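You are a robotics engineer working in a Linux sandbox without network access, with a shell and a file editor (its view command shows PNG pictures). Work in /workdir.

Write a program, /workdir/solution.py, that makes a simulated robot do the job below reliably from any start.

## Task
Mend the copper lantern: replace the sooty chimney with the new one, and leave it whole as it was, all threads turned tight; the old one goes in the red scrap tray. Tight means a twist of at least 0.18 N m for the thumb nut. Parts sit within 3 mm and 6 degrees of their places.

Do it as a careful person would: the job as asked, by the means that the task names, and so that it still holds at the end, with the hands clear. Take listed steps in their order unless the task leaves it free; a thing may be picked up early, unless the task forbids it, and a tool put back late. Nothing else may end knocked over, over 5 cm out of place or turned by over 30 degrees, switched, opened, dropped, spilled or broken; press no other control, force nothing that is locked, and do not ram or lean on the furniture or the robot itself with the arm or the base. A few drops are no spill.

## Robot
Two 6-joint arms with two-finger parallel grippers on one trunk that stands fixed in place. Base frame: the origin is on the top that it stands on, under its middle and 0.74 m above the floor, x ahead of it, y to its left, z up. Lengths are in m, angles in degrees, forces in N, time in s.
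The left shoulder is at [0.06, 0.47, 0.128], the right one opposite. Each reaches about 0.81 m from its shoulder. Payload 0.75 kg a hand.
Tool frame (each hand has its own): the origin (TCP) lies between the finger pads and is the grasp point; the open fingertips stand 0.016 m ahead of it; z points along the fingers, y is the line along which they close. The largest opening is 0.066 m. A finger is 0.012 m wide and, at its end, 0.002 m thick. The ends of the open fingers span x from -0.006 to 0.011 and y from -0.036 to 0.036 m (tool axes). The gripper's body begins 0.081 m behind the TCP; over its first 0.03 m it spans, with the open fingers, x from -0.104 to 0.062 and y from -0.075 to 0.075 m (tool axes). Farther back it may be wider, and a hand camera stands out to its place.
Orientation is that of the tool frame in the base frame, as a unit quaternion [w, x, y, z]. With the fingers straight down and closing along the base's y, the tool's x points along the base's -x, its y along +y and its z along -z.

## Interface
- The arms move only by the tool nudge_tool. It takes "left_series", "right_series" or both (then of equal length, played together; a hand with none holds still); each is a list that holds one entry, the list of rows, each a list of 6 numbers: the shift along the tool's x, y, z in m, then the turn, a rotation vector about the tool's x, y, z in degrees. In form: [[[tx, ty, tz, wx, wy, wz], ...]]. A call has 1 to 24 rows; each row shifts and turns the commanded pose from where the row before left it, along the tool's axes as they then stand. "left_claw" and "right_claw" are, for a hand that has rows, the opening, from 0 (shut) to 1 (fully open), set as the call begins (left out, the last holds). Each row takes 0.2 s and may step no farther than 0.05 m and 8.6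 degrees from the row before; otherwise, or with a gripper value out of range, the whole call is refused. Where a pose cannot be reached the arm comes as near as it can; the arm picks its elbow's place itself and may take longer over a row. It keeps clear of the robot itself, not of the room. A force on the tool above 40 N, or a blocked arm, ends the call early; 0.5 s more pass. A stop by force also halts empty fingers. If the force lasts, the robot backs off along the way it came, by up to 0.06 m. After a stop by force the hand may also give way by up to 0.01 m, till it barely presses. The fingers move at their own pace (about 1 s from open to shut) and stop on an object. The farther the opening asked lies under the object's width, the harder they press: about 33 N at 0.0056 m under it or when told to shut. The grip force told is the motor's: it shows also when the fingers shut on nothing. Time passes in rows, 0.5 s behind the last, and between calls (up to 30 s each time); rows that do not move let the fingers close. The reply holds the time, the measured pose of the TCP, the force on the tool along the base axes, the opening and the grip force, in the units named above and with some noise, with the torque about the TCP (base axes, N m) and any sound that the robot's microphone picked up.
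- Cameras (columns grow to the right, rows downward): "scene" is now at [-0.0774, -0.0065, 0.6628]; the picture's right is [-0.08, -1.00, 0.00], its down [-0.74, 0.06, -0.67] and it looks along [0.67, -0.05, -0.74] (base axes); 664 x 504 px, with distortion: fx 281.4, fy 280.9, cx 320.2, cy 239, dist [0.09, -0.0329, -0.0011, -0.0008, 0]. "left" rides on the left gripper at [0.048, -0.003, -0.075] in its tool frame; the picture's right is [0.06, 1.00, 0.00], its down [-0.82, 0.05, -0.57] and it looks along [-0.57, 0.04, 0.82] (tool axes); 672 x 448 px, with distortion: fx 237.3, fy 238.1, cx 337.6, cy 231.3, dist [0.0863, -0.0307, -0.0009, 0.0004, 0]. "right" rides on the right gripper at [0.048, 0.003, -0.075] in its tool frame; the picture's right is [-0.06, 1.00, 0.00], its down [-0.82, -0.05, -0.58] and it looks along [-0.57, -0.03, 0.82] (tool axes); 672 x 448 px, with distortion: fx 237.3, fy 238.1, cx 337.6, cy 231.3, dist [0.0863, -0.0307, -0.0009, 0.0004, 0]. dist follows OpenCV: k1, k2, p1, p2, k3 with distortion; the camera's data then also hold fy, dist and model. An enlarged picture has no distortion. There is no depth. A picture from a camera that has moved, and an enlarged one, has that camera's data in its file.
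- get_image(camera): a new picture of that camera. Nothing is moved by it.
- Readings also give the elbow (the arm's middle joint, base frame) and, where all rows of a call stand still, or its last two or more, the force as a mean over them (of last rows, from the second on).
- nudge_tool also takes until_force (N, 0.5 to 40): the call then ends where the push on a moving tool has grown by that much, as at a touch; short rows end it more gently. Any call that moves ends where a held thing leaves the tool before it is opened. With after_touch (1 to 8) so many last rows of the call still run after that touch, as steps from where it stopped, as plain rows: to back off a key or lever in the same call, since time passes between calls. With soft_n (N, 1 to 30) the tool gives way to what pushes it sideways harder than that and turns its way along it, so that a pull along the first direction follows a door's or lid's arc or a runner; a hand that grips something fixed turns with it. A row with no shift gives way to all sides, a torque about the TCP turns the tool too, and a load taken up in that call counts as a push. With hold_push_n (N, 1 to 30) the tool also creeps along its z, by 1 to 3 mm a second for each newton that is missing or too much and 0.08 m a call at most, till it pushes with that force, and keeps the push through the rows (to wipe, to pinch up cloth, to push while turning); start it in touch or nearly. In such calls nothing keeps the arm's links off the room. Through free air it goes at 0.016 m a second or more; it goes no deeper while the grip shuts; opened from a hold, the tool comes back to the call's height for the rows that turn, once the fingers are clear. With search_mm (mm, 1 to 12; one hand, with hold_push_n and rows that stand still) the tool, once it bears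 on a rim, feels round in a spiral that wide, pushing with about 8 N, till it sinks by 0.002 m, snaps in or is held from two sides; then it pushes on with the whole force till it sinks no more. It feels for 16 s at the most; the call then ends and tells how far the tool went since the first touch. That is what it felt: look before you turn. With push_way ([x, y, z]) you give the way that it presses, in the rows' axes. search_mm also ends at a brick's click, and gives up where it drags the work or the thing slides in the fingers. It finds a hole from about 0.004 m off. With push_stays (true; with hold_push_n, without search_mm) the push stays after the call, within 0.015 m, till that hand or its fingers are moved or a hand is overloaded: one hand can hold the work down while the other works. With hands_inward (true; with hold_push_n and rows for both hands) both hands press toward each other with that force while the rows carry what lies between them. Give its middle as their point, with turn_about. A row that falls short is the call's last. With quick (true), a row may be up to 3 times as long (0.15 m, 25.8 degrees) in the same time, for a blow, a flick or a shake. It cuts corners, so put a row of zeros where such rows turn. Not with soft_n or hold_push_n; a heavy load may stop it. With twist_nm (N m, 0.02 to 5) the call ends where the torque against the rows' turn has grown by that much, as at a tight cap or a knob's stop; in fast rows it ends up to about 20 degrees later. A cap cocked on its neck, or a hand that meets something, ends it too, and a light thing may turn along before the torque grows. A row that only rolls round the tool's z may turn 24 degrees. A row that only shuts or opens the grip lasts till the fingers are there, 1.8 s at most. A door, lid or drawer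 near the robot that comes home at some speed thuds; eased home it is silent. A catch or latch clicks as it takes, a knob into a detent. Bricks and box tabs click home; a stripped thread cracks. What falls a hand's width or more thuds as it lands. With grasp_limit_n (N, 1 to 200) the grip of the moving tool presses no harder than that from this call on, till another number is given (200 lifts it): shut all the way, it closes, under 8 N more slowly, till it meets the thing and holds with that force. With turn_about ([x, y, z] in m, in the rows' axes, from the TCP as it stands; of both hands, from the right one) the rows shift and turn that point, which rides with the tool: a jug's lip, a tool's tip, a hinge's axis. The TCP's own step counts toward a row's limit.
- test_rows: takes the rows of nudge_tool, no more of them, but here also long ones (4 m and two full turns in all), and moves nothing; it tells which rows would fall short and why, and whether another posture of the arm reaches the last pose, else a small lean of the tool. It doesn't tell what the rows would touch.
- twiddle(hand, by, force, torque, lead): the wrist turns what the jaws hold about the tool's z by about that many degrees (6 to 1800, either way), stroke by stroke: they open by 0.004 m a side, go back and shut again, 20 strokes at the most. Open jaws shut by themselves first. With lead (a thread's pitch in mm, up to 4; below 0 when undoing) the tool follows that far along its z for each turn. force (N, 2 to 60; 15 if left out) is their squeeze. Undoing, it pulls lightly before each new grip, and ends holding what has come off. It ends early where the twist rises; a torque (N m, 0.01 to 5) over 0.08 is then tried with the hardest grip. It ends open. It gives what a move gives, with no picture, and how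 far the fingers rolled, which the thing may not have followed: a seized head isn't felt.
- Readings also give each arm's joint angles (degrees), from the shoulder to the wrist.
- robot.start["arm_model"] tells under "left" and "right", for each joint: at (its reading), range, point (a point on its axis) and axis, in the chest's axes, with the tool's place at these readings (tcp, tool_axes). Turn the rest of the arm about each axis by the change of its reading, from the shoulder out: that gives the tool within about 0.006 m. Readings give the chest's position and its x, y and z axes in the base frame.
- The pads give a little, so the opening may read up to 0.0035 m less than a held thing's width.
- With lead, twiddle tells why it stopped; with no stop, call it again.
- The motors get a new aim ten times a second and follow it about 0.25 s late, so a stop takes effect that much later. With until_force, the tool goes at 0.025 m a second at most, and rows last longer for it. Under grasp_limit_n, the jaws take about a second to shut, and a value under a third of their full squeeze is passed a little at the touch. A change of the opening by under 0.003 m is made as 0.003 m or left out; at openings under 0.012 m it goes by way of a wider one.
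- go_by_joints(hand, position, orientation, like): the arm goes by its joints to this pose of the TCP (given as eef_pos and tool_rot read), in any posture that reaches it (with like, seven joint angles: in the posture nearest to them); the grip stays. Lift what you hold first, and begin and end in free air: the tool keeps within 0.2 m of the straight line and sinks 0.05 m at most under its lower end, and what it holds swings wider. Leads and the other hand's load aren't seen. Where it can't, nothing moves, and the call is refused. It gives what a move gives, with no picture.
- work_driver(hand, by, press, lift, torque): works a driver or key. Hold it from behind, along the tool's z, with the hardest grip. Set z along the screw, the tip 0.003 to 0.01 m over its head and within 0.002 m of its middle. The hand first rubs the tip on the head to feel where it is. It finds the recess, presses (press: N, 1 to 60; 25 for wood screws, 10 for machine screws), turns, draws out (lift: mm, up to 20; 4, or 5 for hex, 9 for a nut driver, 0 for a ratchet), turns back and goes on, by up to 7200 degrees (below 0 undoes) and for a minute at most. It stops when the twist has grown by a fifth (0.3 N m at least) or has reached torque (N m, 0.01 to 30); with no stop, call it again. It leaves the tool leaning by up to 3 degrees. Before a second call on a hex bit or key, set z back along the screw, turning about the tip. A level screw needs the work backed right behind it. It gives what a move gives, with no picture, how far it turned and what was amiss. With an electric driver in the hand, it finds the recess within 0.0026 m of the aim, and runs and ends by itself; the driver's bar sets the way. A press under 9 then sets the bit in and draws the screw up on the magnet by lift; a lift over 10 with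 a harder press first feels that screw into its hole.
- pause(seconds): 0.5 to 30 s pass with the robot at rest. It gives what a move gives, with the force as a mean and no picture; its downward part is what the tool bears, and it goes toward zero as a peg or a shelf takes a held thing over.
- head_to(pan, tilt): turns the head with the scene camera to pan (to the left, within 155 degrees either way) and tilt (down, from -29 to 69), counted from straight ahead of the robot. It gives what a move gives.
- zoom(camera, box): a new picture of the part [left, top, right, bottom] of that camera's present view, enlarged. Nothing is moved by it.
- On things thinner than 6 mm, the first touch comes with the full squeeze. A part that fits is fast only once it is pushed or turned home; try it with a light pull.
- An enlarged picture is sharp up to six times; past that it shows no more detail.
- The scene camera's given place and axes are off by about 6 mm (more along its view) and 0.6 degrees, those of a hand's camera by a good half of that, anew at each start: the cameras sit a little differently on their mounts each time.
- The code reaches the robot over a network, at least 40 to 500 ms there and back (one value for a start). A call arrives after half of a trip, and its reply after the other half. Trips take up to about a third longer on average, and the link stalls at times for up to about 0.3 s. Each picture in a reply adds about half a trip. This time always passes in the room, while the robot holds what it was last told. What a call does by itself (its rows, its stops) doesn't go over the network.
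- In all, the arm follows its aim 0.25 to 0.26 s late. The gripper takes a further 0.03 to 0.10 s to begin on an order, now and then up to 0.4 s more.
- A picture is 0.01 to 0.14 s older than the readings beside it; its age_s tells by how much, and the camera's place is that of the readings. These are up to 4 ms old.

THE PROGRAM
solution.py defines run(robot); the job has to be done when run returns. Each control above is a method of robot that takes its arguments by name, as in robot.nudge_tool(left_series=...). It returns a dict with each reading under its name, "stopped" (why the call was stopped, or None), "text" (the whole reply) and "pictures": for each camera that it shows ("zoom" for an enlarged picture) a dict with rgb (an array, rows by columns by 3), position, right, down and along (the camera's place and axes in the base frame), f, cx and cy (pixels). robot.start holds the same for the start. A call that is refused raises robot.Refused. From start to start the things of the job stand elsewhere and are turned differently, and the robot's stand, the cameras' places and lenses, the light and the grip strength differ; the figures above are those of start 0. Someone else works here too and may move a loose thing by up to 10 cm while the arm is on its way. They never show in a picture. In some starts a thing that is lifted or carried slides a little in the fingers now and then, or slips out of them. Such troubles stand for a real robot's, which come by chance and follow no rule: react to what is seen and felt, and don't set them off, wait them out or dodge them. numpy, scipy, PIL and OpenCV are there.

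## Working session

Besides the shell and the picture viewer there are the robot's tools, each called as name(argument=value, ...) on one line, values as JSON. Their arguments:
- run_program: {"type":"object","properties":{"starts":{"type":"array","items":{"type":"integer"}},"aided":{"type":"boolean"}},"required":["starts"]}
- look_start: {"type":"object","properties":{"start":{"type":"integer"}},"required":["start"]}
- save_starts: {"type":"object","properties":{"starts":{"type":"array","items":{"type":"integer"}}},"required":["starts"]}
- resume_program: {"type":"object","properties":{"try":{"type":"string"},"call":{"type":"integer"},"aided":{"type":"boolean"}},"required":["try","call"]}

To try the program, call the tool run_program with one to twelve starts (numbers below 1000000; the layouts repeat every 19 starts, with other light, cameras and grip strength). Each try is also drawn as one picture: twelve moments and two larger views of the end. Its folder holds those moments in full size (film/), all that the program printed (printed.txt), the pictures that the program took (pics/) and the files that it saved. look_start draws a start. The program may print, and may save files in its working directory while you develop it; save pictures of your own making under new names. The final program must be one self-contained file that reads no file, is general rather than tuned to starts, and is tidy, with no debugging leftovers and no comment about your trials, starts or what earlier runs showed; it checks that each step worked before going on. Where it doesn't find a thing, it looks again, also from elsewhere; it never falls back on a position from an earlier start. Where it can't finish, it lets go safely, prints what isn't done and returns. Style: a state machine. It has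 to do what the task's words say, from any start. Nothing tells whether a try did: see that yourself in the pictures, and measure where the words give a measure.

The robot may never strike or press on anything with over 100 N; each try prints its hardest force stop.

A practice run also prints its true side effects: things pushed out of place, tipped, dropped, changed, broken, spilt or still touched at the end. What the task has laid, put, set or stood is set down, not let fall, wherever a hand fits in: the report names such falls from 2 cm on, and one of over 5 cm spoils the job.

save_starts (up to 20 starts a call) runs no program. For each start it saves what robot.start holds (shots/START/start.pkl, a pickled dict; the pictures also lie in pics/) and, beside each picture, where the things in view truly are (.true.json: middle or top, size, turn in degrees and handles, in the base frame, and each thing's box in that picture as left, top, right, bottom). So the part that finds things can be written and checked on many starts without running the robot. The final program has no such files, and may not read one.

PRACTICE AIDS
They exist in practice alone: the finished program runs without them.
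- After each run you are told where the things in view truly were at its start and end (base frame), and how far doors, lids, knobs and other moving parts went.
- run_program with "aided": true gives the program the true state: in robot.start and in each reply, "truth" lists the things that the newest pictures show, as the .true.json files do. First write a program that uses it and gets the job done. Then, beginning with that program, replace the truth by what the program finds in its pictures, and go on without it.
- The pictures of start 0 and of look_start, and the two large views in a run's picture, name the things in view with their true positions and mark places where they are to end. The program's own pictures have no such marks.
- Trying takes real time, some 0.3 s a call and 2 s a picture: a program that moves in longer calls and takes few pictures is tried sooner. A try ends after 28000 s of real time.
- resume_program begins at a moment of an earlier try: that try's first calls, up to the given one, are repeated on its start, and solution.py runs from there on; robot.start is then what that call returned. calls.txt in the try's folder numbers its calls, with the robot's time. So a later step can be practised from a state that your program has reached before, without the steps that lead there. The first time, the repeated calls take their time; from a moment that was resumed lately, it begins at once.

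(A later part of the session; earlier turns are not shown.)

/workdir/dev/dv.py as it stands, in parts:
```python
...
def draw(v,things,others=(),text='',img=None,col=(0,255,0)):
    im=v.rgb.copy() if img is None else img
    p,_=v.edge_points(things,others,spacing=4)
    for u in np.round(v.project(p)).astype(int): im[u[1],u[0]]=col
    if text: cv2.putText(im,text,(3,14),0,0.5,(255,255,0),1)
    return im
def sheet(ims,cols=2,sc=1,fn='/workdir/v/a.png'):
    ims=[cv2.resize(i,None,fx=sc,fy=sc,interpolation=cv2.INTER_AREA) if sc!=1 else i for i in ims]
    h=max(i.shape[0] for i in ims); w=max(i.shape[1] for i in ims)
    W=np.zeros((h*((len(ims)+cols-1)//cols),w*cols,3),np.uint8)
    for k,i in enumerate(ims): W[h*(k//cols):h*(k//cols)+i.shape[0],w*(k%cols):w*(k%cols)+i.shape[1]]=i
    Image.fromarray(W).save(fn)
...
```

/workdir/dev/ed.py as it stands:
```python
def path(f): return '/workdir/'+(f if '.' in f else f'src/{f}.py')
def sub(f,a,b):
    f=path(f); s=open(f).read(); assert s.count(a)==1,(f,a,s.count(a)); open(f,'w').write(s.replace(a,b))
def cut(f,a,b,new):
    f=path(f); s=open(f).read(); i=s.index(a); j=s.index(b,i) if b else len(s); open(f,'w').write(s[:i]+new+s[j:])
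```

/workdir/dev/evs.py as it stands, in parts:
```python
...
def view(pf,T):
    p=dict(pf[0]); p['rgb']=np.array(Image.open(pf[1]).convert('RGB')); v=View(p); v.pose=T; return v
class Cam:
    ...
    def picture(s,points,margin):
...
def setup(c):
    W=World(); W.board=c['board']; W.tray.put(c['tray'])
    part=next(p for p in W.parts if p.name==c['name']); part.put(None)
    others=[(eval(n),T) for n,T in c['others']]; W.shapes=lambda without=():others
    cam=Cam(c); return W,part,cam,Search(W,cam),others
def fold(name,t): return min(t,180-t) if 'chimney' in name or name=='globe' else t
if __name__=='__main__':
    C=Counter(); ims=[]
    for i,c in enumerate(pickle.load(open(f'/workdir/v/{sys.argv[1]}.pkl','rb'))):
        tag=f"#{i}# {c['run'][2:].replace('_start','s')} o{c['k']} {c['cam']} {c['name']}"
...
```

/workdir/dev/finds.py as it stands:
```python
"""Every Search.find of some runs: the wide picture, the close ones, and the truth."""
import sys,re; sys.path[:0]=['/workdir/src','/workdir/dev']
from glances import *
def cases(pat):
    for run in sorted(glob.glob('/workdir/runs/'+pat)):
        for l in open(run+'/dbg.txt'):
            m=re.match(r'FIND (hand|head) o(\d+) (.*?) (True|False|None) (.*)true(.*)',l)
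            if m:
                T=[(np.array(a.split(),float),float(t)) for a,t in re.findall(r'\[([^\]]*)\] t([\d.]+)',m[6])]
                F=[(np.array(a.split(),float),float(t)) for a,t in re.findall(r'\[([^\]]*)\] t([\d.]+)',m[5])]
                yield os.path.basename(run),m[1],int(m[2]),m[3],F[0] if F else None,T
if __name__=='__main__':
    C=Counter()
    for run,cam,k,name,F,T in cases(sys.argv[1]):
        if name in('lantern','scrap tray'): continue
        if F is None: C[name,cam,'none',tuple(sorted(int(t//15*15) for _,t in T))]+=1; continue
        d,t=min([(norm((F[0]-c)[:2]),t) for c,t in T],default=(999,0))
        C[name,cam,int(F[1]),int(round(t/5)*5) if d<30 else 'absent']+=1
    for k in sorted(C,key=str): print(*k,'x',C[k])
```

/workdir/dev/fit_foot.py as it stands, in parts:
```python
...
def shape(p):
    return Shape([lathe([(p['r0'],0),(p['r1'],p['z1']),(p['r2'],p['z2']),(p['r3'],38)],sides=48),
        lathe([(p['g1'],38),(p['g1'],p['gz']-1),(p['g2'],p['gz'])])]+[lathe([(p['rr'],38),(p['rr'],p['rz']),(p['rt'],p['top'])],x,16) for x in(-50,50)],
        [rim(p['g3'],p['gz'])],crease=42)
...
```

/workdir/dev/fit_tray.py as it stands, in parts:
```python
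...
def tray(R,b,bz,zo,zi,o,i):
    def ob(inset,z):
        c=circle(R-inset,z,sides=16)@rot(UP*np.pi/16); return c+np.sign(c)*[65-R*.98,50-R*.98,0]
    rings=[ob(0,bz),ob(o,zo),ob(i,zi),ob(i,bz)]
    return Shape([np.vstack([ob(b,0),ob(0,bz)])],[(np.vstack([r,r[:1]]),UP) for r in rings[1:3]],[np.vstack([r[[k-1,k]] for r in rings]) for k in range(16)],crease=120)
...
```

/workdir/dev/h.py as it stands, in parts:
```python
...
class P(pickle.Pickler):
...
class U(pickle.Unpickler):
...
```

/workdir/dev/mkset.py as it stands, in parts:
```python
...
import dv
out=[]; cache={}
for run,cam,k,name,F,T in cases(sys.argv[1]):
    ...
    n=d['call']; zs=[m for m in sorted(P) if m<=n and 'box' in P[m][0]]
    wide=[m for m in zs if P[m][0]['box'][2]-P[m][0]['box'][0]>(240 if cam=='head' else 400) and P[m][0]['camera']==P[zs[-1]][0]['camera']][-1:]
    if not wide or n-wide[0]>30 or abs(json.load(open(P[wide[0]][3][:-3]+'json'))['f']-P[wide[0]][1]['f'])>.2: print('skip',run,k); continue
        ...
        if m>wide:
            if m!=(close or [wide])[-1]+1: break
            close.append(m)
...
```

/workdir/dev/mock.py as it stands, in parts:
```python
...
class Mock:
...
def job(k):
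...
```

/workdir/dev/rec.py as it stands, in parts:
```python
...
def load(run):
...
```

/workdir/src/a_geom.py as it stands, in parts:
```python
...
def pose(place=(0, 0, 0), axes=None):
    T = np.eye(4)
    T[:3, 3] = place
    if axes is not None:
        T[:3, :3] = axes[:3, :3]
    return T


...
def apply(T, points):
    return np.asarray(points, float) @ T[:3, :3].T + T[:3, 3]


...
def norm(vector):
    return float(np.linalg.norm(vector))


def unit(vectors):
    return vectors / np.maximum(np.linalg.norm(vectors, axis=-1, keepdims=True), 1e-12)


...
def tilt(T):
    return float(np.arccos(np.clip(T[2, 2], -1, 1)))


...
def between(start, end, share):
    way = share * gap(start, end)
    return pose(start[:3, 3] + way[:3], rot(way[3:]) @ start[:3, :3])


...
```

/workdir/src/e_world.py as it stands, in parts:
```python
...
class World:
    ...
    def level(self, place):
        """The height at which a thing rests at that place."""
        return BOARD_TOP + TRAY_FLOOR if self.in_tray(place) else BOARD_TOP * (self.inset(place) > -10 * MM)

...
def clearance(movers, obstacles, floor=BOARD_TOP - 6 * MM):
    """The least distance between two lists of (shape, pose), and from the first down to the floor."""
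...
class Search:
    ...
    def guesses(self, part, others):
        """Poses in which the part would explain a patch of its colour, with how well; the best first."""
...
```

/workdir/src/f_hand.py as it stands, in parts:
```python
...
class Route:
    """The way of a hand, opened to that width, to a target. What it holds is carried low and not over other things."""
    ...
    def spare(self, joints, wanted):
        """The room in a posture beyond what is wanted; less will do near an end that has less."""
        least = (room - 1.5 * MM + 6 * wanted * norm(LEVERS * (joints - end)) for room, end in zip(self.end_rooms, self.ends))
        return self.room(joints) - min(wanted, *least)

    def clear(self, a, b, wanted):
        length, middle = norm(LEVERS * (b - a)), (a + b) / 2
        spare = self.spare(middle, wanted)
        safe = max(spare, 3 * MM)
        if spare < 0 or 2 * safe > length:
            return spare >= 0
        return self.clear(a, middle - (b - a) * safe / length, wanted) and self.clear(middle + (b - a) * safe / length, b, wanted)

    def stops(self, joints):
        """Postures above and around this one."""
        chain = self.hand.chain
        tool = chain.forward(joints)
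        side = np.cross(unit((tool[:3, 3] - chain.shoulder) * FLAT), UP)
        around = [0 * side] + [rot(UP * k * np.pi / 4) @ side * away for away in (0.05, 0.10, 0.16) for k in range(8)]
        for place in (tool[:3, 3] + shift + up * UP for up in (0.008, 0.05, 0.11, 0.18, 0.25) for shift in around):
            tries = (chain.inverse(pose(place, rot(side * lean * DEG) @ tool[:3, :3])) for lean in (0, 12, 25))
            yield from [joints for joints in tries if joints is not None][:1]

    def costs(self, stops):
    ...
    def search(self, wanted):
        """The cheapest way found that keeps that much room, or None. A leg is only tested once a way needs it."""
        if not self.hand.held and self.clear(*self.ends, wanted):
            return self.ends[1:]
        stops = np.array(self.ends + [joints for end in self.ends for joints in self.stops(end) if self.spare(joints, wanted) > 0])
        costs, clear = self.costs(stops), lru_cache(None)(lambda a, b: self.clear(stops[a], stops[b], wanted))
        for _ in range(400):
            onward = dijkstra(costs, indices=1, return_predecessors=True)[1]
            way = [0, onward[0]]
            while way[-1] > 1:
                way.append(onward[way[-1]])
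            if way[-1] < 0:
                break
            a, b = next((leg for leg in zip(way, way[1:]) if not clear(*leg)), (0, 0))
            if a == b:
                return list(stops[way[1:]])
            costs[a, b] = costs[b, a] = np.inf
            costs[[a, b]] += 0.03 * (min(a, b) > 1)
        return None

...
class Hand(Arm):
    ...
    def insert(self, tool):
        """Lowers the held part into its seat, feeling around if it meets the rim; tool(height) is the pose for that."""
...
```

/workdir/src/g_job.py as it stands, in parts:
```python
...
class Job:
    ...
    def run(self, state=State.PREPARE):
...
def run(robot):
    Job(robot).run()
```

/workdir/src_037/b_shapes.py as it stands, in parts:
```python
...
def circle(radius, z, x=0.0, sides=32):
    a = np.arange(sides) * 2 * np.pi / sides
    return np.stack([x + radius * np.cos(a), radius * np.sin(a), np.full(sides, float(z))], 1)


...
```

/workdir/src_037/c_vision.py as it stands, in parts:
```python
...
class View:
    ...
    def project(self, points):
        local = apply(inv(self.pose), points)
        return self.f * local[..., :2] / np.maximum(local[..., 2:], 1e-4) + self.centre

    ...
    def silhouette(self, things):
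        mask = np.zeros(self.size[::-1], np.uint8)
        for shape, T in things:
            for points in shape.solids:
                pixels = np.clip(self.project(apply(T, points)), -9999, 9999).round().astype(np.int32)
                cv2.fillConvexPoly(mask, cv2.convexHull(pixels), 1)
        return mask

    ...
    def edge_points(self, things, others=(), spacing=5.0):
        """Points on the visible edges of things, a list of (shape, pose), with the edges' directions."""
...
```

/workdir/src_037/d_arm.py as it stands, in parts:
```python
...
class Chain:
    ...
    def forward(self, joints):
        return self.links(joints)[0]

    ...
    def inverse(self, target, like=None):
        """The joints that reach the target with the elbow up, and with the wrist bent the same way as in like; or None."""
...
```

```bash
cd /workdir; cat > dev/mk_route.py <<'EOF'
import sys; sys.path[:0]=['/workdir/dev']
from mock import *
import io,h
k=int(sys.argv[1]); J=job(k); so=sys.stdout; sys.stdout=io.StringIO()
post=Route.postures
def postures(R):
    try: return post(R)
    except Trouble:
        h.P(open('/workdir/v/route.pkl','wb')).dump((J,R)); raise SystemExit
Route.postures=postures
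J.run()
EOF
python dev/mk_route.py 0; rm -f *.st; cat > dev/rt.py <<'EOF'
import sys; sys.path[:0]=['/workdir/dev']
from h import *
J,R=U(open('/workdir/v/route.pkl','rb')).load(); H=R.hand
print('tray',J.world.tray.pose[:3,3]/MM,'ends',np.array(R.ends)/DEG,np.array(R.end_rooms)/MM,H.chain.low/DEG,H.chain.high/DEG)
for w in(.022,.013,.007):
    A=[[j for j in R.stops(e)] for e in R.ends]; B=[[j for j in a if R.spare(j,w)>0] for a in A]
    print(w,[len(a) for a in A],[len(b) for b in B],[sum(R.clear(e,j,w) for j in b) for e,b in zip(R.ends,B)])
    t=time.time(); print(R.search(w) is not None,time.time()-t)
EOF
python dev/rt.py
```

```text
Traceback (most recent call last):
  File "/workdir/dev/mk_route.py", line 7, in postures
    try: return post(R)
                ~~~~^^^
  File "/workdir/src/f_hand.py", line 88, in postures
    raise Trouble("there is no clear way")
d_arm.Trouble: there is no clear way

During handling of the above exception, another exception occurred:

Traceback (most recent call last):
  File "/workdir/dev/mk_route.py", line 11, in <module>
    J.run()
    ~~~~~^^
  File "/workdir/src/g_job.py", line 48, in run
    state = getattr(self, state.name.lower())() if steps < MOST_STEPS else self.give_up()
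            ~~~~~~~~~~~~~~~~~~~~~~~~~~~~~~~~~^^
  File "/workdir/src/g_job.py", line 191, in scrap
    return self.deliver(self.world.old, self.tray_spots(), self.world.tray)
           ~~~~~~~~~~~~^^^^^^^^^^^^^^^^^^^^^^^^^^^^^^^^^^^^^^^^^^^^^^^^^^^^
  File "/workdir/src/g_job.py", line 441, in deliver
    if self.move(part, goals, base):
       ~~~~~~~~~^^^^^^^^^^^^^^^^^^^
  File "/workdir/src/g_job.py", line 429, in move
    hand.place(goal, turn, base)
    ~~~~~~~~~~^^^^^^^^^^^^^^^^^^
  File "/workdir/dev/h.py", line 16, in g
    try: r=f(self,*a,**k); return r
           ~^^^^^^^^^^^^^
  File "/workdir/src/f_hand.py", line 434, in place
    self.travel(tool((part.lift if base else 0) + 14 * MM))
    ~~~~~~~~~~~^^^^^^^^^^^^^^^^^^^^^^^^^^^^^^^^^^^^^^^^^^^^
  File "/workdir/dev/h.py", line 16, in g
    try: r=f(self,*a,**k); return r
           ~^^^^^^^^^^^^^
  File "/workdir/src/f_hand.py", line 221, in travel
    for joints in Route(self, target, max(self.width, opening or 0)).postures():
                  ~~~~~~~~~~~~~~~~~~~~~~~~~~~~~~~~~~~~~~~~~~~~~~~~~~~~~~~~~~~^^
  File "/workdir/dev/mk_route.py", line 9, in postures
    h.P(open('/workdir/v/route.pkl','wb')).dump((J,R)); raise SystemExit
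    ~~~~~~~~~~~~~~~~~~~~~~~~~~~~~~~~~~~~~~~~~~~^^^^^^^
AttributeError: Can't get local object 'job.<locals>.survey'
Traceback (most recent call last):
  File "/workdir/dev/rt.py", line 3, in <module>
    J,R=U(open('/workdir/v/route.pkl','rb')).load(); H=R.hand
        ~~~~~~~~~~~~~~~~~~~~~~~~~~~~~~~~~~~~~~~~~^^
EOFError: Ran out of input
```

```bash
cd /workdir; sed -i 's/dump((J,R))/dump(R)/' dev/mk_route.py; sed -i 's/^J,R=/R=/; s/J.world/H.world/' dev/rt.py; python dev/mk_route.py 0 2>&1 | tail -2; rm -f *.st; python dev/rt.py 2>&1 | tail -12
```

```text
Traceback (most recent call last):
  File "/workdir/dev/rt.py", line 3, in <module>
    R=U(open('/workdir/v/route.pkl','rb')).load(); H=R.hand
TypeError: Mock.__getattr__.<locals>.<lambda>() takes 0 positional arguments but 1 was given
```

```bash
cd /workdir; sed -i 's/^from h import \*/from mock import *\nMock.__setstate__=lambda s,d:None/' dev/rt.py; python dev/rt.py 2>&1 | tail -12
```

```text
tray [417. 212.  10.] ends [[122.9  12.6 143.3 -58.   87.3 158.9]
 [ 53.4  58.4  44.3  82.   28.8 -89.3]] [16.  21.6] [-173. -102.   20. -173. -103. -173.] [173.  68. 176. 173. 124. 173.]
0.022 [110, 68] [75, 54] [np.int64(53), np.int64(20)]
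False 3.724994421005249
0.013 [110, 68] [86, 55] [np.int64(75), np.int64(49)]
False 3.798705816268921
0.007 [110, 68] [97, 58] [np.int64(88), np.int64(53)]
False 3.2914950847625732
```

```bash
cd /workdir; python - <<'EOF'
import sys; sys.path.insert(0,'dev')
from ed import *
sub('f_hand','''    def stops(self, joints):
        """Postures above and around this one."""
        chain = self.hand.chain
        tool = chain.forward(joints)
        side = np.cross(unit((tool[:3, 3] - chain.shoulder) * FLAT), UP)
        around = [0 * side] + [rot(UP * k * np.pi / 4) @ side * away for away in (0.05, 0.10, 0.16) for k in range(8)]
        for place in (tool[:3, 3] + shift + up * UP for up in (0.008, 0.05, 0.11, 0.18, 0.25) for shift in around):
            tries = (chain.inverse(pose(place, rot(side * lean * DEG) @ tool[:3, :3])) for lean in (0, 12, 25))
            yield from [joints for joints in tries if joints is not None][:1]
''','''    def stops(self):
        """Postures above and around both ends and the middle of the way."""
        chain = self.hand.chain
        for share, radii in ((0, (0.05, 0.10, 0.16)), (1, (0.05, 0.10, 0.16)), (0.5, (0.13,))):
            tool = between(*map(chain.forward, self.ends), share)
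            side = np.cross(unit((tool[:3, 3] - chain.shoulder) * FLAT), UP)
            around = [0 * side] + [rot(UP * k * np.pi / 4) @ side * radius for radius in radii for k in range(8)]
            for place in (tool[:3, 3] + shift + up * UP for up in (0.008, 0.05, 0.11, 0.18, 0.25) for shift in around):
                tries = (chain.inverse(pose(place, rot(side * lean * DEG) @ tool[:3, :3])) for lean in (0, 12, 25))
                yield from [joints for joints in tries if joints is not None][:1]
''')
sub('f_hand','[joints for end in self.ends for joints in self.stops(end) if self.spare(joints, wanted) > 0]','[joints for joints in self.stops() if self.spare(joints, wanted) > 0]')
EOF
cat > dev/rt.py <<'EOF'
import sys; sys.path[:0]=['/workdir/dev']
from mock import *
Mock.__setstate__=lambda s,d:None
R=U(open('/workdir/v/route.pkl','rb')).load(); H=R.hand
for w in(.022,.013,.007):
    t=time.time(); way=R.search(w); print(w,way is not None,round(time.time()-t,1))
    if way:
        for a,b in zip([R.ends[0]]+way,way):
            print((b/DEG).round(),((H.chain.forward(b)@H.held.local)[:3,3]/MM).round(),'tilt',max(round(tilt(H.chain.forward(a+s*(b-a))@H.held.local)/DEG) for s in np.linspace(0,1,9)))
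        break
EOF
python dev/rt.py
```

```text
0.022 False 3.9
0.013 False 3.3
0.007 False 3.2
```

```bash
cd /workdir; cat > /tmp/r2.py <<'EOF'
import sys; sys.path[:0]=['/workdir/dev']
from mock import *
Mock.__setstate__=lambda s,d:None
R=U(open('/workdir/v/route.pkl','rb')).load(); H=R.hand
w=.022
stops=np.array(R.ends+[j for j in R.stops() if R.spare(j,w)>0]); print(len(stops))
print([(p.name,(p.pose[:2,3]/MM).round()) for p in H.world.parts])
rng=np.random.default_rng(0); P=np.array([(H.chain.forward(b)@H.held.local)[:3,3]/MM for b in stops])
A=[i for i in range(len(P)) if P[i,1]<-100]; B=[i for i in range(len(P)) if P[i,1]>50]
ok=[(a,b) for a,b in zip(rng.choice(A,300),rng.choice(B,300)) if R.clear(stops[a],stops[b],w)]; print(len(ok),'of 300')
for a,b in ok[:5]: print(P[a],P[b])
clear=R.clear; n=[0]; depth=[0]
def c(a,b,w):
    depth[0]+=1; r=clear(a,b,w); depth[0]-=1
    if not depth[0]:
        n[0]+=1
        if n[0]%30==0: print(n[0],*[((H.chain.forward(x)@H.held.local)[:3,3]/MM).round() for x in (a,b)],r)
    return r
R.clear=c; R.search(w)
EOF
python /tmp/r2.py
```

```text
155
[('lantern', array([240., -70.])), ('scrap tray', array([417., 212.])), ('new chimney', array([240., -70.])), ('sooty chimney', array([ 122., -249.])), ('globe', array([ 279., -279.])), ('cowl', array([ 396., -141.])), ('yoke', array([ 206., -268.])), ('thumb nut', array([ 112., -176.])), ('thumb nut', array([ 332., -226.]))]
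16 of 300
[ 318.7 -151.8  217. ] [404.8 146.6 304. ]
[ 170.5 -261.9  270. ] [456.3  93.9 234. ]
[ 170.5 -261.9  200. ] [456.3  93.9 304. ]
[ 318.7 -151.8  287. ] [333.1 163.2 234. ]
[ 219.4 -145.7  287. ] [333.3  88.  217. ]
30 [ 122. -249.   20.] [  79. -274.   28.] False
60 [  72. -163.   70.] [234.  94.  87.] False
90 [ 122. -249.   28.] [405. 147. 104.] False
120 [ 165. -224.  130.] [ 319. -152.   87.] False
150 [  79. -274.   28.] [473.  36. 104.] False
180 [ 122. -249.  130.] [ 319. -152.   87.] False
210 [  25. -223.   70.] [275. 147. 164.] False
240 [ 122. -249.   20.] [351.  51. 164.] False
270 [ 109. -297.   70.] [429. 190.  62.] False
300 [  79. -274.   70.] [429. 190.  54.] False
330 [  79. -274.  130.] [ 319. -152.   87.] False
360 [  79. -274.   70.] [517. 141.  62.] False
390 [ 209. -199.  200.] [ 319. -152.  147.] False
420 [ 122. -249.   70.] [393. -86. 147.] False
450 [ 122. -249.   20.] [393. -86. 217.] False
```

```bash
cd /workdir; python - <<'EOF'
import sys; sys.path.insert(0,'dev')
from ed import *
sub('f_hand','for _ in range(400):\n            onward','for blocked in range(1200):\n            onward')
sub('f_hand','costs[[a, b]] += 0.03 * (min(a, b) > 1)','costs[[a, b]] += (0.02 * (min(a, b) > 1) + 0.0005 * blocked)')
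sub('f_hand','+= (0.02 * (min(a, b) > 1) + 0.0005 * blocked)','+= 0.02 * (min(a, b) > 1) + 0.0005 * blocked')
EOF
python dev/rt.py; (python dev/mk_risk.py 7 0 12 > /tmp/risk.txt 2>&1 &)
```

```text
0.022 True 7.2
[100. -14. 127. -74.  90. 114.] [ 209. -199.  200.] tilt 3
[  57.  -24.  133. -103.   14.  107.] [ 319. -152.  217.] tilt 5
[ 49.  44.  51.  70.  35. -76.] [443. 142. 164.] tilt 22
[ 53.  58.  44.  82.  29. -89.] [429. 190.  54.] tilt 0
```

```bash
cd /workdir/dev; python - <<'EOF'
from evs import *
C=pickle.load(open('/workdir/v/set37.pkl','rb')); ims=[]
for i in (3,72,75,194,212,215):
    c=C[i]; W,part,cam,S,others=setup(c); print(i,c['F'],[n for n,_ in c['others']],len(c['close']))
    im=dv.draw(S.view,others); 
    if c['F']: cv2.circle(im,tuple(S.view.project(c['F'][0]*MM).astype(int).tolist()),12,(255,0,255))
    ims.append(im)
dv.sheet(ims,3,.75)
EOF
```

```text
3 (array([299.,  85.,  23.]), 90.0) ['FOOT', 'TRAY', 'CHIMNEY', 'CHIMNEY', 'GLOBE', 'COWL', 'YOKE', 'NUT', 'FINGERS[-1]', 'FINGERS[1]'] 0
72 (array([480., 408.,  24.]), 110.0) ['FOOT', 'TRAY', 'CHIMNEY', 'CHIMNEY', 'GLOBE', 'YOKE', 'NUT', 'NUT', 'FINGERS[-1]', 'FINGERS[1]'] 0
75 None ['FOOT', 'TRAY', 'CHIMNEY', 'CHIMNEY', 'GLOBE', 'YOKE', 'NUT', 'NUT', 'FINGERS[-1]', 'FINGERS[1]'] 0
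194 (array([-6.,  3., 29.]), 67.0) ['FOOT', 'TRAY', 'CHIMNEY', 'COWL', 'YOKE', 'NUT', 'NUT', 'FINGERS[-1]', 'FINGERS[1]'] 1
212 (array([431., 180.,  20.]), 38.0) ['FOOT', 'TRAY', 'CHIMNEY', 'CHIMNEY', 'GLOBE', 'COWL', 'YOKE', 'NUT', 'FINGERS[-1]', 'FINGERS[1]'] 0
215 (array([422., 175.,  23.]), 90.0) ['FOOT', 'TRAY', 'CHIMNEY', 'CHIMNEY', 'GLOBE', 'COWL', 'YOKE', 'NUT', 'FINGERS[-1]', 'FINGERS[1]'] 0
```

View /workdir/v/a.png

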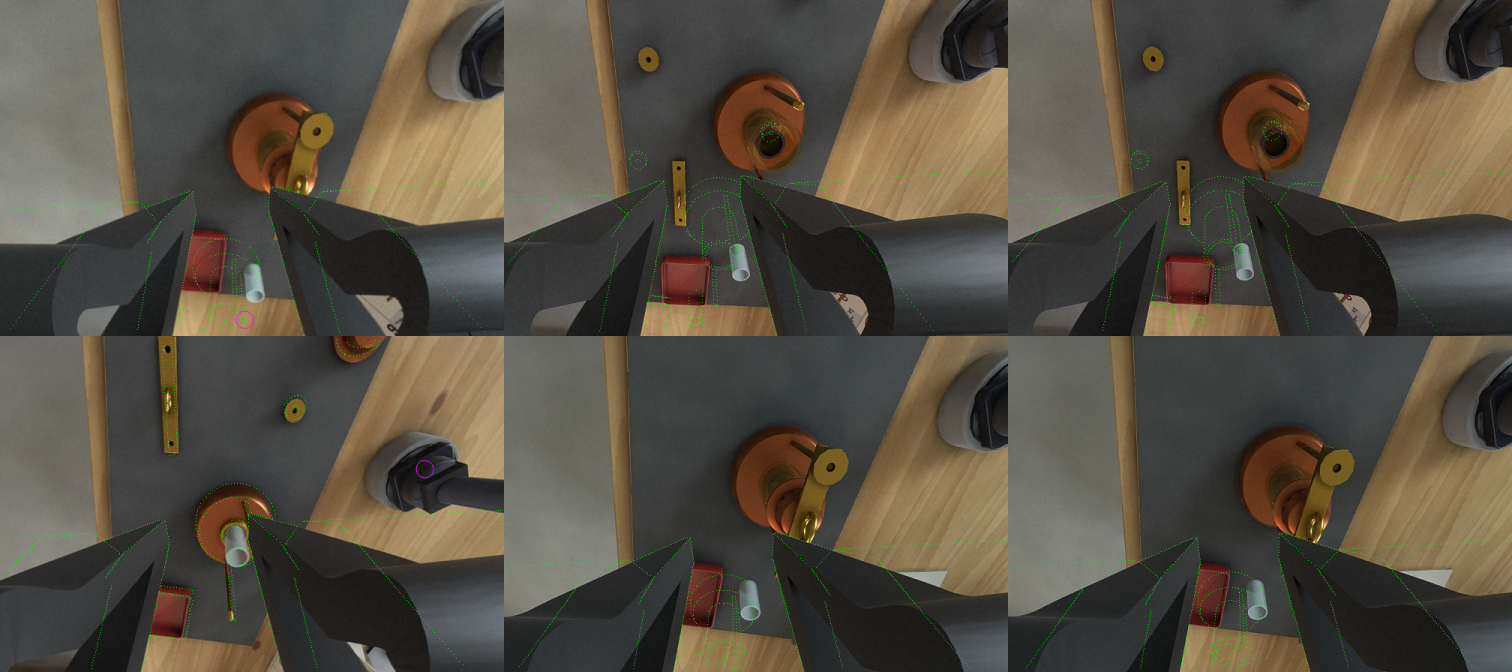

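```bash
cd /workdir/dev && python - <<'EOF'
s=open('mkset.py').read()
a=s.index("    wide=[m for m in zs"); b=s.index("    pose_=")
s=s[:a]+"""    want='scene' if cam=='head' else 'right'
    if not zs or zs[-1]!=n or P[n][0]['camera']!=want or (run,k) in done: continue
    done.add((run,k)); wide=n
    while wide-1 in zs and P[wide-1][0]['camera']==want: wide-=1
    if abs(json.load(open(P[wide][3][:-3]+'json'))['f']-P[wide][1]['f'])>.2: print('skip',run,k); continue
"""+s[b:]
s=s.replace("out=[]; cache={}","out=[]; cache={}; done=set()").replace("if m!=(close or [wide])[-1]+1: break","if m!=(close or [wide])[-1]+1 or P[m][0]['camera']!=want: break")
open('mkset.py','w').write(s)
EOF
python mkset.py '037*' /workdir/v/set37.pkl | tail -3;  python mkset.py '036*' /workdir/v/set36.pkl | tail -3; grep -c FIND ../runs/036*/dbg.txt ../runs/035*/dbg.txt | head -30; cat /tmp/risk.txt
```

```text
249 Counter({('thumb nut', 'head'): 47, ('new chimney', 'head'): 45, ('new chimney', 'hand'): 38, ('thumb nut', 'hand'): 34, ('sooty chimney', 'head'): 21, ('sooty chimney', 'hand'): 14, ('globe', 'head'): 13, ('yoke', 'head'): 12, ('cowl', 'head'): 10, ('cowl', 'hand'): 8, ('yoke', 'hand'): 6, ('globe', 'hand'): 1})
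../runs/035_start76/dbg.txt:18
../runs/035_start79/dbg.txt:48
../runs/035_start80/dbg.txt:12
../runs/035_start83/dbg.txt:6
../runs/035_start86/dbg.txt:7
../runs/035_start88/dbg.txt:51
../runs/035_start89/dbg.txt:35
../runs/035_start93/dbg.txt:6Traceback (most recent call last):
  File "/workdir/dev/mkset.py", line 5, in <module>
    for run,cam,k,name,F,T in cases(sys.argv[1]):
                              ~~~~~^^^^^^^^^^^^^
  File "/workdir/dev/finds.py", line 6, in cases
    for l in open(run+'/dbg.txt'):
             ~~~~^^^^^^^^^^^^^^^^
FileNotFoundError: [Errno 2] No such file or directory: '/workdir/runs/036_start100/dbg.txt'
grep: ../runs/036*/dbg.txt: No such file or directory
```

```bash
cd /workdir/dev && cat /tmp/risk.txt; cat > hyp.py <<'EOF'
"""Fits all hypotheses of each case at up to three places, and keeps the numbers."""
from evs import *
SL={'new chimney':[55,72,90],'sooty chimney':[55,72,90],'globe':[55,72,90],'cowl':[110,170],'yoke':[105],'thumb nut':[38,90,180]}
def one(c):
    W,part,cam,S,others=setup(c); part.slopes=np.radians(SL[c['name']]); out=[]
    G=S.guesses(part,others); tone=(S.view.tones-S.tones)[0,0]
    for rank in range(3):
        if not G: break
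        best,place=G[0]; here=[norm(apply(T-place,part.shape.middle)[:2])<30*MM for _,T in G]
        v=cam.picture(apply(place,part.shape.points),25*MM); n=Counter()
        col=((((v.tones-tone-part.colour[0])/part.colour[1])**2).sum(2)<1); hid=v.silhouette([o for o in others if o[0] is not TRAY])>0
        for (score,T),near in zip(G,here):
            s=round(tilt(T)/DEG)
            if not near or n[s]>=3: continue
            n[s]+=1
            for free in ([0,1] if s==0 else [1]):
                sp=[8*MM,8*MM,3*MM,8*DEG,8*DEG,8*DEG] if free else [8*MM,8*MM,0,.3*DEG,.3*DEG,0 if part.round else 8*DEG]
                M,sh=v.fit([(part.shape,T)],others,pose(apply(T,part.shape.middle)),sp,8*MM,1); F=M@T
                ins=v.silhouette([(part.shape,F)]); r=int(np.sqrt(ins.sum())/4)+2|1; ar=(cv2.dilate(ins,np.ones((r,r)))-ins>0)&~hid; vis=(ins>0)&~hid
                out.append(dict(rank=rank,slope=s,nth=n[s],free=free,score=score,best=best,share=sh,count=len(v.edge_points([(part.shape,F)],others)[0]),full=len(v.edge_points([(part.shape,F)])[0]),T=F,f=v.f,
                    inside=col[vis].mean() if vis.any() else 0,around=col[ar].mean() if ar.any() else 0,vis=vis.sum()/max(ins.sum(),1),room=clearance([(part.shape,F)],others,-1),low=apply(F,part.shape.points)[:,2].min()-W.level(F[:3,3])))
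        m=apply(place,part.shape.middle)/MM
        if min(norm((m-p)[:2]) for p,t in c['T'])<35 and c['k']%3: break
        G=[g for g,near in zip(G,here) if not near]
    return out
if __name__=='__main__':
    from multiprocessing import Pool
    cv2.setNumThreads(1)
    C=pickle.load(open(f'/workdir/v/{sys.argv[1]}.pkl','rb'))
    pickle.dump(Pool(2).map(one,C,4),open(f'/workdir/v/{sys.argv[1]}_hyp.pkl','wb'))
EOF
time OMP_NUM_THREADS=1 OPENBLAS_NUM_THREADS=1 python hyp.py set37; cat /tmp/risk.txt
```

```text
7 calls 566 moves 13 legs 40 way 5.10 over 1.63 height 0.585 top 0.26 leans ['5', '20'] cpu 80 travel max 9.3 
0 calls 618 moves 14 legs 38 way 5.08 over 1.41 height 0.624 top 0.22 leans ['25', '75'] cpu 94 travel max 7.2 
12 calls 621 moves 14 legs 39 way 5.10 over 1.54 height 0.590 top 0.21 leans ['35', '55'] cpu 98 travel max 7.2 
7 calls 566 moves 13 legs 40 way 5.10 over 1.63 height 0.585 top 0.26 leans ['5', '20'] cpu 80 travel max 9.3 
0 calls 618 moves 14 legs 38 way 5.08 over 1.41 height 0.624 top 0.22 leans ['25', '75'] cpu 94 travel max 7.2 
12 calls 621 moves 14 legs 39 way 5.10 over 1.54 height 0.590 top 0.21 leans ['35', '55'] cpu 98 travel max 7.2 
real	2m35.725s
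user	5m4.773s
sys	0m1.868s
```

```bash
cd /workdir/dev && cat > sel.py <<'EOF'
from evs import *
C=pickle.load(open('/workdir/v/set37.pkl','rb')); H=pickle.load(open('/workdir/v/set37_hyp.pkl','rb'))
SH={p.name:p.shape for p in World().parts}
for c,hs in zip(C,H):
    for h in hs:
        m=apply(h['T'],SH[c['name']].middle)/MM; h['d'],h['true']=min((norm(m-p),t) for p,t in c['T']); h['tilt']=tilt(h['T'])/DEG
        h['ok']=h['d']<30 and abs(fold(c['name'],h['tilt'])-fold(c['name'],h['true']))<8 and (fold(c['name'],h['tilt'])>6)==(fold(c['name'],h['true'])>5)
def choose(c,hs,key):
    hs=[h for h in hs if not(h['free'] and h['tilt']<6)]
    r=next((h['rank'] for h in hs if h['d']<25),None)
    if r is None: return None,None
    hs=[h for h in hs if h['rank']==r]
    return max(hs,key=key),max([h for h in hs if h['ok']],key=key,default=None)
f=lambda h:h and f"[s{h['slope']} n{h['nth']} t{h['tilt']:.0f} d{h['d']:.0f} sc{h['score']:.2f} sh{h['share']:.2f} n{h['count']} in{h['inside']:.2f} ar{h['around']:.2f}]"
if __name__=='__main__':
    for base in(.3,.4,.5):
        for prior in (0.1,.3):
            for w in (0,.25,.5,1):
                key=lambda h:h['count']*(h['share']-base+w*(h['score']-h['best']))*(1+prior*(not h['free']))
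                R=[(c,*choose(c,hs,key)) for c,hs in zip(C,H)]
                print(base,prior,w,dict(Counter(c['name'][:4]+'-'+c['cam'] for c,b,g in R if b and not b['ok'])))
    print('no good hyp',[(i,c['name'][:4],c['cam'],b['true']) for i,(c,b,g) in enumerate(R) if b and not g])
EOF
python sel.py
```

```text
0.3 0.1 0 {'soot-hand': 2, 'glob-head': 5, 'yoke-head': 2, 'thum-hand': 3, 'yoke-hand': 1, 'thum-head': 2, 'new -head': 4}
0.3 0.1 0.25 {'soot-hand': 2, 'glob-head': 5, 'yoke-head': 2, 'thum-hand': 3, 'yoke-hand': 1, 'thum-head': 2, 'new -head': 4}
0.3 0.1 0.5 {'soot-hand': 2, 'glob-head': 6, 'yoke-head': 2, 'thum-hand': 3, 'yoke-hand': 1, 'thum-head': 2, 'new -head': 3}
0.3 0.1 1 {'soot-hand': 2, 'glob-head': 6, 'yoke-head': 2, 'thum-hand': 3, 'soot-head': 1, 'yoke-hand': 1, 'thum-head': 2, 'new -head': 2}
0.3 0.3 0 {'soot-hand': 2, 'glob-head': 3, 'thum-hand': 3, 'yoke-head': 1, 'thum-head': 2, 'new -head': 2}
0.3 0.3 0.25 {'soot-hand': 2, 'glob-head': 3, 'thum-hand': 3, 'yoke-head': 1, 'thum-head': 2, 'new -head': 2}
0.3 0.3 0.5 {'soot-hand': 2, 'glob-head': 3, 'thum-hand': 3, 'yoke-head': 1, 'thum-head': 2, 'new -head': 2}
0.3 0.3 1 {'soot-hand': 2, 'glob-head': 4, 'thum-hand': 3, 'soot-head': 1, 'yoke-head': 1, 'thum-head': 2, 'new -head': 2}
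0.4 0.1 0 {'soot-hand': 2, 'glob-head': 5, 'yoke-head': 2, 'thum-hand': 3, 'yoke-hand': 1, 'thum-head': 2, 'cowl-head': 1, 'new -head': 4}
0.4 0.1 0.25 {'soot-hand': 2, 'glob-head': 5, 'yoke-head': 2, 'thum-hand': 3, 'yoke-hand': 1, 'thum-head': 2, 'new -head': 4}
0.4 0.1 0.5 {'soot-hand': 2, 'glob-head': 6, 'yoke-head': 2, 'thum-hand': 3, 'yoke-hand': 1, 'thum-head': 2, 'new -head': 4}
0.4 0.1 1 {'soot-hand': 2, 'glob-head': 6, 'yoke-head': 2, 'thum-hand': 3, 'soot-head': 1, 'yoke-hand': 1, 'thum-head': 2, 'new -head': 3}
0.4 0.3 0 {'soot-hand': 2, 'glob-head': 3, 'thum-hand': 3, 'yoke-head': 1, 'yoke-hand': 1, 'thum-head': 2, 'new -head': 3}
0.4 0.3 0.25 {'soot-hand': 2, 'glob-head': 3, 'thum-hand': 3, 'yoke-head': 1, 'yoke-hand': 1, 'thum-head': 2, 'new -head': 2}
0.4 0.3 0.5 {'soot-hand': 2, 'glob-head': 4, 'thum-hand': 3, 'yoke-head': 1, 'yoke-hand': 1, 'thum-head': 2, 'new -head': 2}
0.4 0.3 1 {'soot-hand': 2, 'glob-head': 6, 'thum-hand': 3, 'soot-head': 1, 'yoke-head': 1, 'yoke-hand': 1, 'thum-head': 2, 'new -head': 2}
0.5 0.1 0 {'soot-hand': 2, 'glob-head': 6, 'yoke-head': 2, 'thum-hand': 3, 'yoke-hand': 1, 'thum-head': 2, 'cowl-head': 2, 'new -head': 4}
0.5 0.1 0.25 {'soot-hand': 2, 'glob-head': 6, 'yoke-head': 2, 'thum-hand': 3, 'yoke-hand': 1, 'thum-head': 2, 'cowl-head': 2, 'new -head': 4}
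0.5 0.1 0.5 {'soot-hand': 2, 'glob-head': 7, 'yoke-head': 2, 'thum-hand': 3, 'yoke-hand': 1, 'thum-head': 2, 'cowl-head': 2, 'new -head': 4}
0.5 0.1 1 {'soot-hand': 2, 'glob-head': 7, 'yoke-head': 2, 'thum-hand': 3, 'yoke-hand': 1, 'thum-head': 2, 'cowl-head': 2, 'new -head': 3}
0.5 0.3 0 {'soot-hand': 2, 'glob-head': 5, 'yoke-head': 2, 'thum-hand': 3, 'yoke-hand': 1, 'thum-head': 2, 'cowl-head': 1, 'new -head': 4}
0.5 0.3 0.25 {'soot-hand': 2, 'glob-head': 5, 'yoke-head': 2, 'thum-hand': 3, 'yoke-hand': 1, 'thum-head': 2, 'cowl-head': 1, 'new -head': 4}
0.5 0.3 0.5 {'soot-hand': 2, 'glob-head': 5, 'yoke-head': 2, 'thum-hand': 3, 'yoke-hand': 1, 'thum-head': 2, 'cowl-head': 2, 'new -head': 4}
0.5 0.3 1 {'soot-hand': 2, 'glob-head': 6, 'thum-hand': 3, 'yoke-head': 1, 'yoke-hand': 1, 'thum-head': 2, 'cowl-head': 2, 'new -head': 2}
no good hyp [(40, 'soot', 'hand', 90.0), (153, 'thum', 'head', 8.0), (158, 'thum', 'head', 8.0)]
```

```bash
cd /workdir/dev && cat > sel2.py <<'EOF'
from sel import *
key=lambda h:h['count']*(h['share']-.3)*(1+.3*(not h['free'])); ims=[]
for i,(c,hs) in enumerate(zip(C,H)):
    b,g=choose(c,hs,key)
    if b and (not b['ok'] or b['share']<.6):
        print(i,c['name'][:5],c['cam'],b['true'],f(b),'' if b['ok'] else f(g))
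        if not b['ok'] or b['share']<.57:
            W,part,cam,S,others=setup(c); P=apply(b['T'],part.shape.points); v=cam.picture(P,25*MM); im=dv.draw(v,[(part.shape,b['T'])],others)
            px=v.project(P); h=max(np.ptp(px,axis=0).max()*.7,50); im=cv2.resize(cv2.getRectSubPix(im,(int(2*h),)*2,tuple(((px.min(0)+px.max(0))/2).round()+.5)),(250,250)); cv2.putText(im,str(i),(3,14),0,.5,(255,255,0)); ims.append(im)
dv.sheet(ims[:24],6)
print('false places')
for i,(c,hs) in enumerate(zip(C,H)):
    for r in range(3):
        g=[h for h in hs if h['rank']==r and not(h['free'] and h['tilt']<6)]
        if g and min(h['d'] for h in g)>25:
            b=max(g,key=key)
            if b['share']>.5: print(i,r,c['name'][:5],c['cam'],f(b),b['full'],f"room {b['room']/MM:.0f} low {b['low']/MM:.0f}",(b['T'][:2,3]/MM).round())
T=[(c,choose(c,hs,key)[0]) for c,hs in zip(C,H)]
for nm in sorted({c['name'] for c in C}):
    for cam in('head','hand'):
        B=[b for c,b in T if b and b['ok'] and c['name']==nm and c['cam']==cam]
        q=lambda g,p=(0,10,50):np.percentile([g(b) for b in B],p).round(2)
        if B: print(nm[:5],cam,len(B),'share',q(lambda b:b['share']),'in-ar',q(lambda b:b['inside']-b['around']),'rel',q(lambda b:b['score']/b['best']),'nth',Counter(b['nth'] for b in B).most_common(),'low',q(lambda b:b['low']/MM,(0,100)))
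EOF
python sel2.py
```

```text
15 sooty hand 90.0 [s72 n1 t81 d15 sc0.34 sh0.60 n167 in0.46 ar0.06] [s90 n3 t94 d13 sc0.35 sh0.45 n192 in0.48 ar0.04]
34 globe head 0.0 [s55 n2 t54 d17 sc0.64 sh0.75 n180 in0.79 ar0.22] [s0 n2 t0 d12 sc0.52 sh0.53 n158 in0.68 ar0.04]
40 sooty hand 90.0 [s55 n1 t52 d18 sc0.33 sh0.39 n228 in0.39 ar0.05] None
43 sooty hand 90.0 [s90 n1 t89 d14 sc0.27 sh0.51 n239 in0.27 ar0.04] 
57 thumb head 90.0 [s90 n1 t92 d1 sc0.47 sh0.56 n73 in0.62 ar0.05] 
59 thumb hand 90.0 [s38 n3 t40 d4 sc0.41 sh0.59 n114 in0.40 ar0.05] [s90 n1 t90 d4 sc0.48 sh0.44 n79 in0.44 ar0.08]
71 thumb hand 90.0 [s38 n1 t38 d15 sc0.55 sh0.71 n114 in0.61 ar0.00] [s90 n3 t90 d15 sc0.59 sh0.54 n123 in0.61 ar0.14]
72 thumb hand 90.0 [s38 n2 t36 d12 sc0.56 sh0.74 n113 in0.58 ar0.00] [s90 n3 t88 d13 sc0.60 sh0.55 n123 in0.51 ar0.17]
131 yoke head 0.0 [s105 n1 t103 d11 sc0.59 sh0.93 n164 in0.75 ar0.04] [s0 n2 t0 d4 sc0.57 sh0.72 n179 in0.73 ar0.03]
149 new c hand 0.0 [s0 n1 t0 d1 sc0.74 sh0.59 n258 in0.86 ar0.02] 
153 thumb head 8.0 [s0 n1 t0 d3 sc0.49 sh0.86 n54 in0.84 ar0.00] None
158 thumb head 8.0 [s0 n1 t0 d6 sc0.49 sh0.86 n55 in0.84 ar0.00] None
186 new c head 180.0 [s0 n1 t1 d9 sc0.95 sh0.58 n179 in0.98 ar0.03] 
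196 new c head 180.0 [s0 n1 t1 d9 sc0.94 sh0.59 n164 in0.98 ar0.03] 
198 globe head 90.0 [s72 n1 t63 d10 sc0.27 sh0.67 n180 in0.27 ar0.07] [s72 n2 t82 d16 sc0.26 sh0.63 n187 in0.29 ar0.03]
220 new c head 0.0 [s90 n1 t106 d34 sc0.77 sh0.72 n143 in0.92 ar0.09] [s0 n1 t0 d8 sc0.88 sh0.54 n147 in0.95 ar0.03]
222 new c head 0.0 [s90 n1 t106 d32 sc0.76 sh0.72 n142 in0.92 ar0.09] [s0 n1 t0 d9 sc0.88 sh0.54 n146 in0.94 ar0.03]
243 globe head 56.0 [s72 n2 t56 d31 sc0.45 sh0.87 n214 in0.74 ar0.00] [s55 n1 t55 d29 sc0.47 sh0.50 n218 in0.74 ar0.10]
false places
2 1 new c head [s55 n1 t62 d41 sc0.29 sh0.51 n126 in0.40 ar0.15] 126 room 11 low 3 [445. 131.]
3 0 thumb hand [s90 n2 t88 d262 sc0.35 sh0.69 n37 in0.82 ar0.24] 58 room 40 low -0 [305.  81.]
46 2 sooty head [s90 n1 t92 d50 sc0.25 sh0.63 n96 in0.30 ar0.25] 107 room -2 low -1 [543.  31.]
61 1 new c hand [s90 n1 t90 d69 sc0.28 sh0.51 n111 in0.85 ar0.40] 185 room 18 low 0 [429. 173.]
71 0 thumb hand [s38 n2 t35 d626 sc0.65 sh0.68 n37 in0.88 ar0.28] 37 room 40 low 2 [859.  53.]
71 1 thumb hand [s90 n2 t94 d638 sc0.46 sh0.69 n42 in0.70 ar0.28] 42 room 40 low 1 [858.  83.]
72 0 thumb hand [s90 n1 t91 d639 sc0.53 sh0.83 n34 in0.77 ar0.22] 34 room 40 low 1 [860.  88.]
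77 0 cowl hand [s110 n1 t113 d1440 sc0.28 sh0.56 n141 in0.43 ar0.03] 141 room 40 low 4 [495. 406.]
78 0 cowl hand [s110 n2 t112 d1435 sc0.30 sh0.56 n140 in0.39 ar0.06] 140 room 40 low 1 [461. 417.]
80 0 cowl hand [s110 n1 t113 d1439 sc0.30 sh0.56 n142 in0.41 ar0.04] 142 room 40 low 2 [494. 406.]
81 0 cowl hand [s110 n2 t106 d1433 sc0.26 sh0.54 n141 in0.40 ar0.09] 141 room 40 low -1 [462. 414.]
94 1 new c head [s90 n3 t73 d677 sc0.36 sh0.53 n137 in0.38 ar0.05] 137 room 40 low -9 [ 153. -547.]
95 1 new c head [s90 n1 t73 d675 sc0.32 sh0.51 n137 in0.35 ar0.04] 137 room 40 low -10 [ 153. -546.]
106 1 globe head [s90 n2 t93 d39 sc0.41 sh0.51 n214 in0.56 ar0.21] 214 room 40 low -2 [ 421. -157.]
117 0 sooty hand [s72 n2 t68 d253 sc0.27 sh0.57 n67 in0.51 ar0.13] 101 room 40 low -2 [-11.  72.]
119 0 sooty hand [s72 n3 t73 d309 sc0.31 sh0.60 n102 in0.36 ar0.16] 102 room 40 low 2 [32. 25.]
119 1 sooty hand [s55 n1 t59 d307 sc0.35 sh0.57 n104 in0.34 ar0.15] 104 room 40 low -0 [ 7. 61.]
124 1 new c head [s90 n1 t71 d605 sc0.56 sh0.56 n138 in0.69 ar0.26] 138 room 40 low -10 [ 125. -547.]
139 1 thumb hand [s90 n1 t98 d201 sc0.33 sh0.82 n24 in0.58 ar0.10] 103 room 23 low -1 [156. -12.]
139 2 thumb hand [s90 n2 t88 d145 sc0.25 sh0.63 n86 in0.67 ar0.08] 86 room -4 low 0 [ 258. -204.]
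147 1 new c hand [s90 n1 t88 d26 sc0.30 sh0.52 n208 in0.42 ar0.12] 208 room 34 low -1 [ 101. -344.]
150 1 thumb hand [s90 n2 t89 d202 sc0.39 sh0.78 n54 in0.91 ar0.15] 93 room 24 low -0 [155. -14.]
150 2 thumb hand [s90 n1 t85 d146 sc0.26 sh0.52 n124 in0.66 ar0.07] 124 room -5 low -1 [ 260. -203.]
151 1 sooty head [s72 n1 t71 d47 sc0.30 sh0.51 n112 in0.38 ar0.15] 128 room -7 low -2 [489. -30.]
151 2 sooty head [s72 n2 t66 d39 sc0.26 sh0.57 n126 in0.35 ar0.13] 133 room -12 low 0 [504. -72.]
161 0 new c hand [s0 n1 t0 d25 sc0.80 sh0.78 n222 in0.86 ar0.00] 222 room 25 low -0 [413.  98.]
199 0 sooty hand [s72 n1 t74 d61080 sc0.30 sh0.64 n249 in0.31 ar0.31] 249 room 40 low 1 [29. 10.]
201 0 sooty hand [s72 n2 t71 d61082 sc0.29 sh0.59 n267 in0.26 ar0.32] 267 room 40 low 2 [-40.  10.]
210 1 sooty head [s90 n1 t87 d41 sc0.33 sh0.55 n220 in0.40 ar0.32] 220 room 40 low -1 [  27. -342.]
214 2 new c head [s72 n1 t83 d35 sc0.26 sh0.56 n93 in0.38 ar0.13] 99 room -15 low 2 [427.  14.]
216 2 new c head [s90 n1 t82 d43 sc0.26 sh0.56 n92 in0.38 ar0.13] 97 room -7 low -8 [431.  12.]
217 0 thumb hand [s38 n2 t34 d392 sc0.36 sh0.72 n32 in0.92 ar0.40] 51 room 40 low -1 [427. 178.]
217 1 thumb hand [s90 n3 t85 d334 sc0.27 sh0.65 n31 in0.67 ar0.46] 63 room 28 low -2 [400. 122.]
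218 0 thumb hand [s38 n2 t32 d388 sc0.32 sh0.93 n20 in0.91 ar0.35] 41 room 40 low -0 [428. 172.]
218 1 thumb hand [s90 n1 t83 d337 sc0.34 sh0.58 n29 in0.50 ar0.79] 56 room 36 low -1 [412. 120.]
218 2 thumb hand [s90 n2 t91 d212 sc0.25 sh0.88 n32 in0.49 ar0.07] 45 room 15 low 0 [330. -20.]
219 0 thumb hand [s38 n2 t38 d396 sc0.41 sh0.66 n36 in0.90 ar0.42] 51 room 40 low -0 [431. 181.]
219 1 thumb hand [s90 n1 t82 d343 sc0.29 sh0.73 n23 in0.38 ar0.74] 56 room 40 low -1 [416. 124.]
219 2 thumb hand [s90 n1 t91 d219 sc0.28 sh0.83 n35 in0.40 ar0.01] 41 room 23 low -1 [324.  -4.]
241 2 yoke hand [s0 n2 t0 d665 sc0.33 sh0.51 n66 in0.42 ar0.16] 66 room 40 low -0 [818.  51.]
cowl head 10 share [0.62 0.63 0.86] in-ar [0.82 0.83 0.88] rel [0.93 0.94 0.96] nth [(1, 10)] low [-8.57  6.  ]
cowl hand 3 share [0.88 0.88 0.88] in-ar [0.7  0.71 0.75] rel [0.89 0.9  0.92] nth [(1, 3)] low [-0.06  1.46]
globe head 9 share [0.66 0.67 0.8 ] in-ar [0.66 0.66 0.7 ] rel [0.79 0.89 0.94] nth [(1, 5), (2, 4)] low [-0.3  -0.04]
globe hand 1 share [0.86 0.86 0.86] in-ar [0.6 0.6 0.6] rel [1. 1. 1.] nth [(1, 1)] low [-0.01 -0.01]
new c head 42 share [0.58 0.74 0.86] in-ar [0.57 0.86 0.91] rel [0.87 0.97 1.  ] nth [(1, 37), (2, 4), (3, 1)] low [-7.46 10.96]
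new c hand 37 share [0.59 0.71 0.92] in-ar [0.47 0.61 0.73] rel [0.86 0.9  1.  ] nth [(1, 23), (2, 9), (3, 5)] low [-1.11  2.86]
sooty head 21 share [0.69 0.8  0.9 ] in-ar [0.24 0.43 0.61] rel [0.74 0.89 0.97] nth [(1, 13), (2, 6), (3, 2)] low [-4.08  1.32]
sooty hand 9 share [0.51 0.73 0.85] in-ar [0.23 0.27 0.38] rel [0.87 0.9  0.94] nth [(1, 4), (2, 3), (3, 2)] low [-2.21  2.59]
thumb head 45 share [0.56 0.84 0.87] in-ar [0.57 0.7  0.75] rel [0.77 0.78 0.83] nth [(1, 45)] low [-2.85  1.62]
thumb hand 27 share [0.75 0.79 0.82] in-ar [0.68 0.7  0.77] rel [0.85 0.85 0.87] nth [(1, 27)] low [-0.76  0.76]
yoke head 11 share [0.72 0.82 0.89] in-ar [0.75 0.76 0.81] rel [0.6  0.66 0.98] nth [(2, 6), (1, 5)] low [-0.1  -0.02]
yoke hand 6 share [0.72 0.73 0.82] in-ar [0.81 0.82 0.86] rel [0.96 0.97 1.  ] nth [(1, 4), (2, 2)] low [-0.11 -0.06]
```

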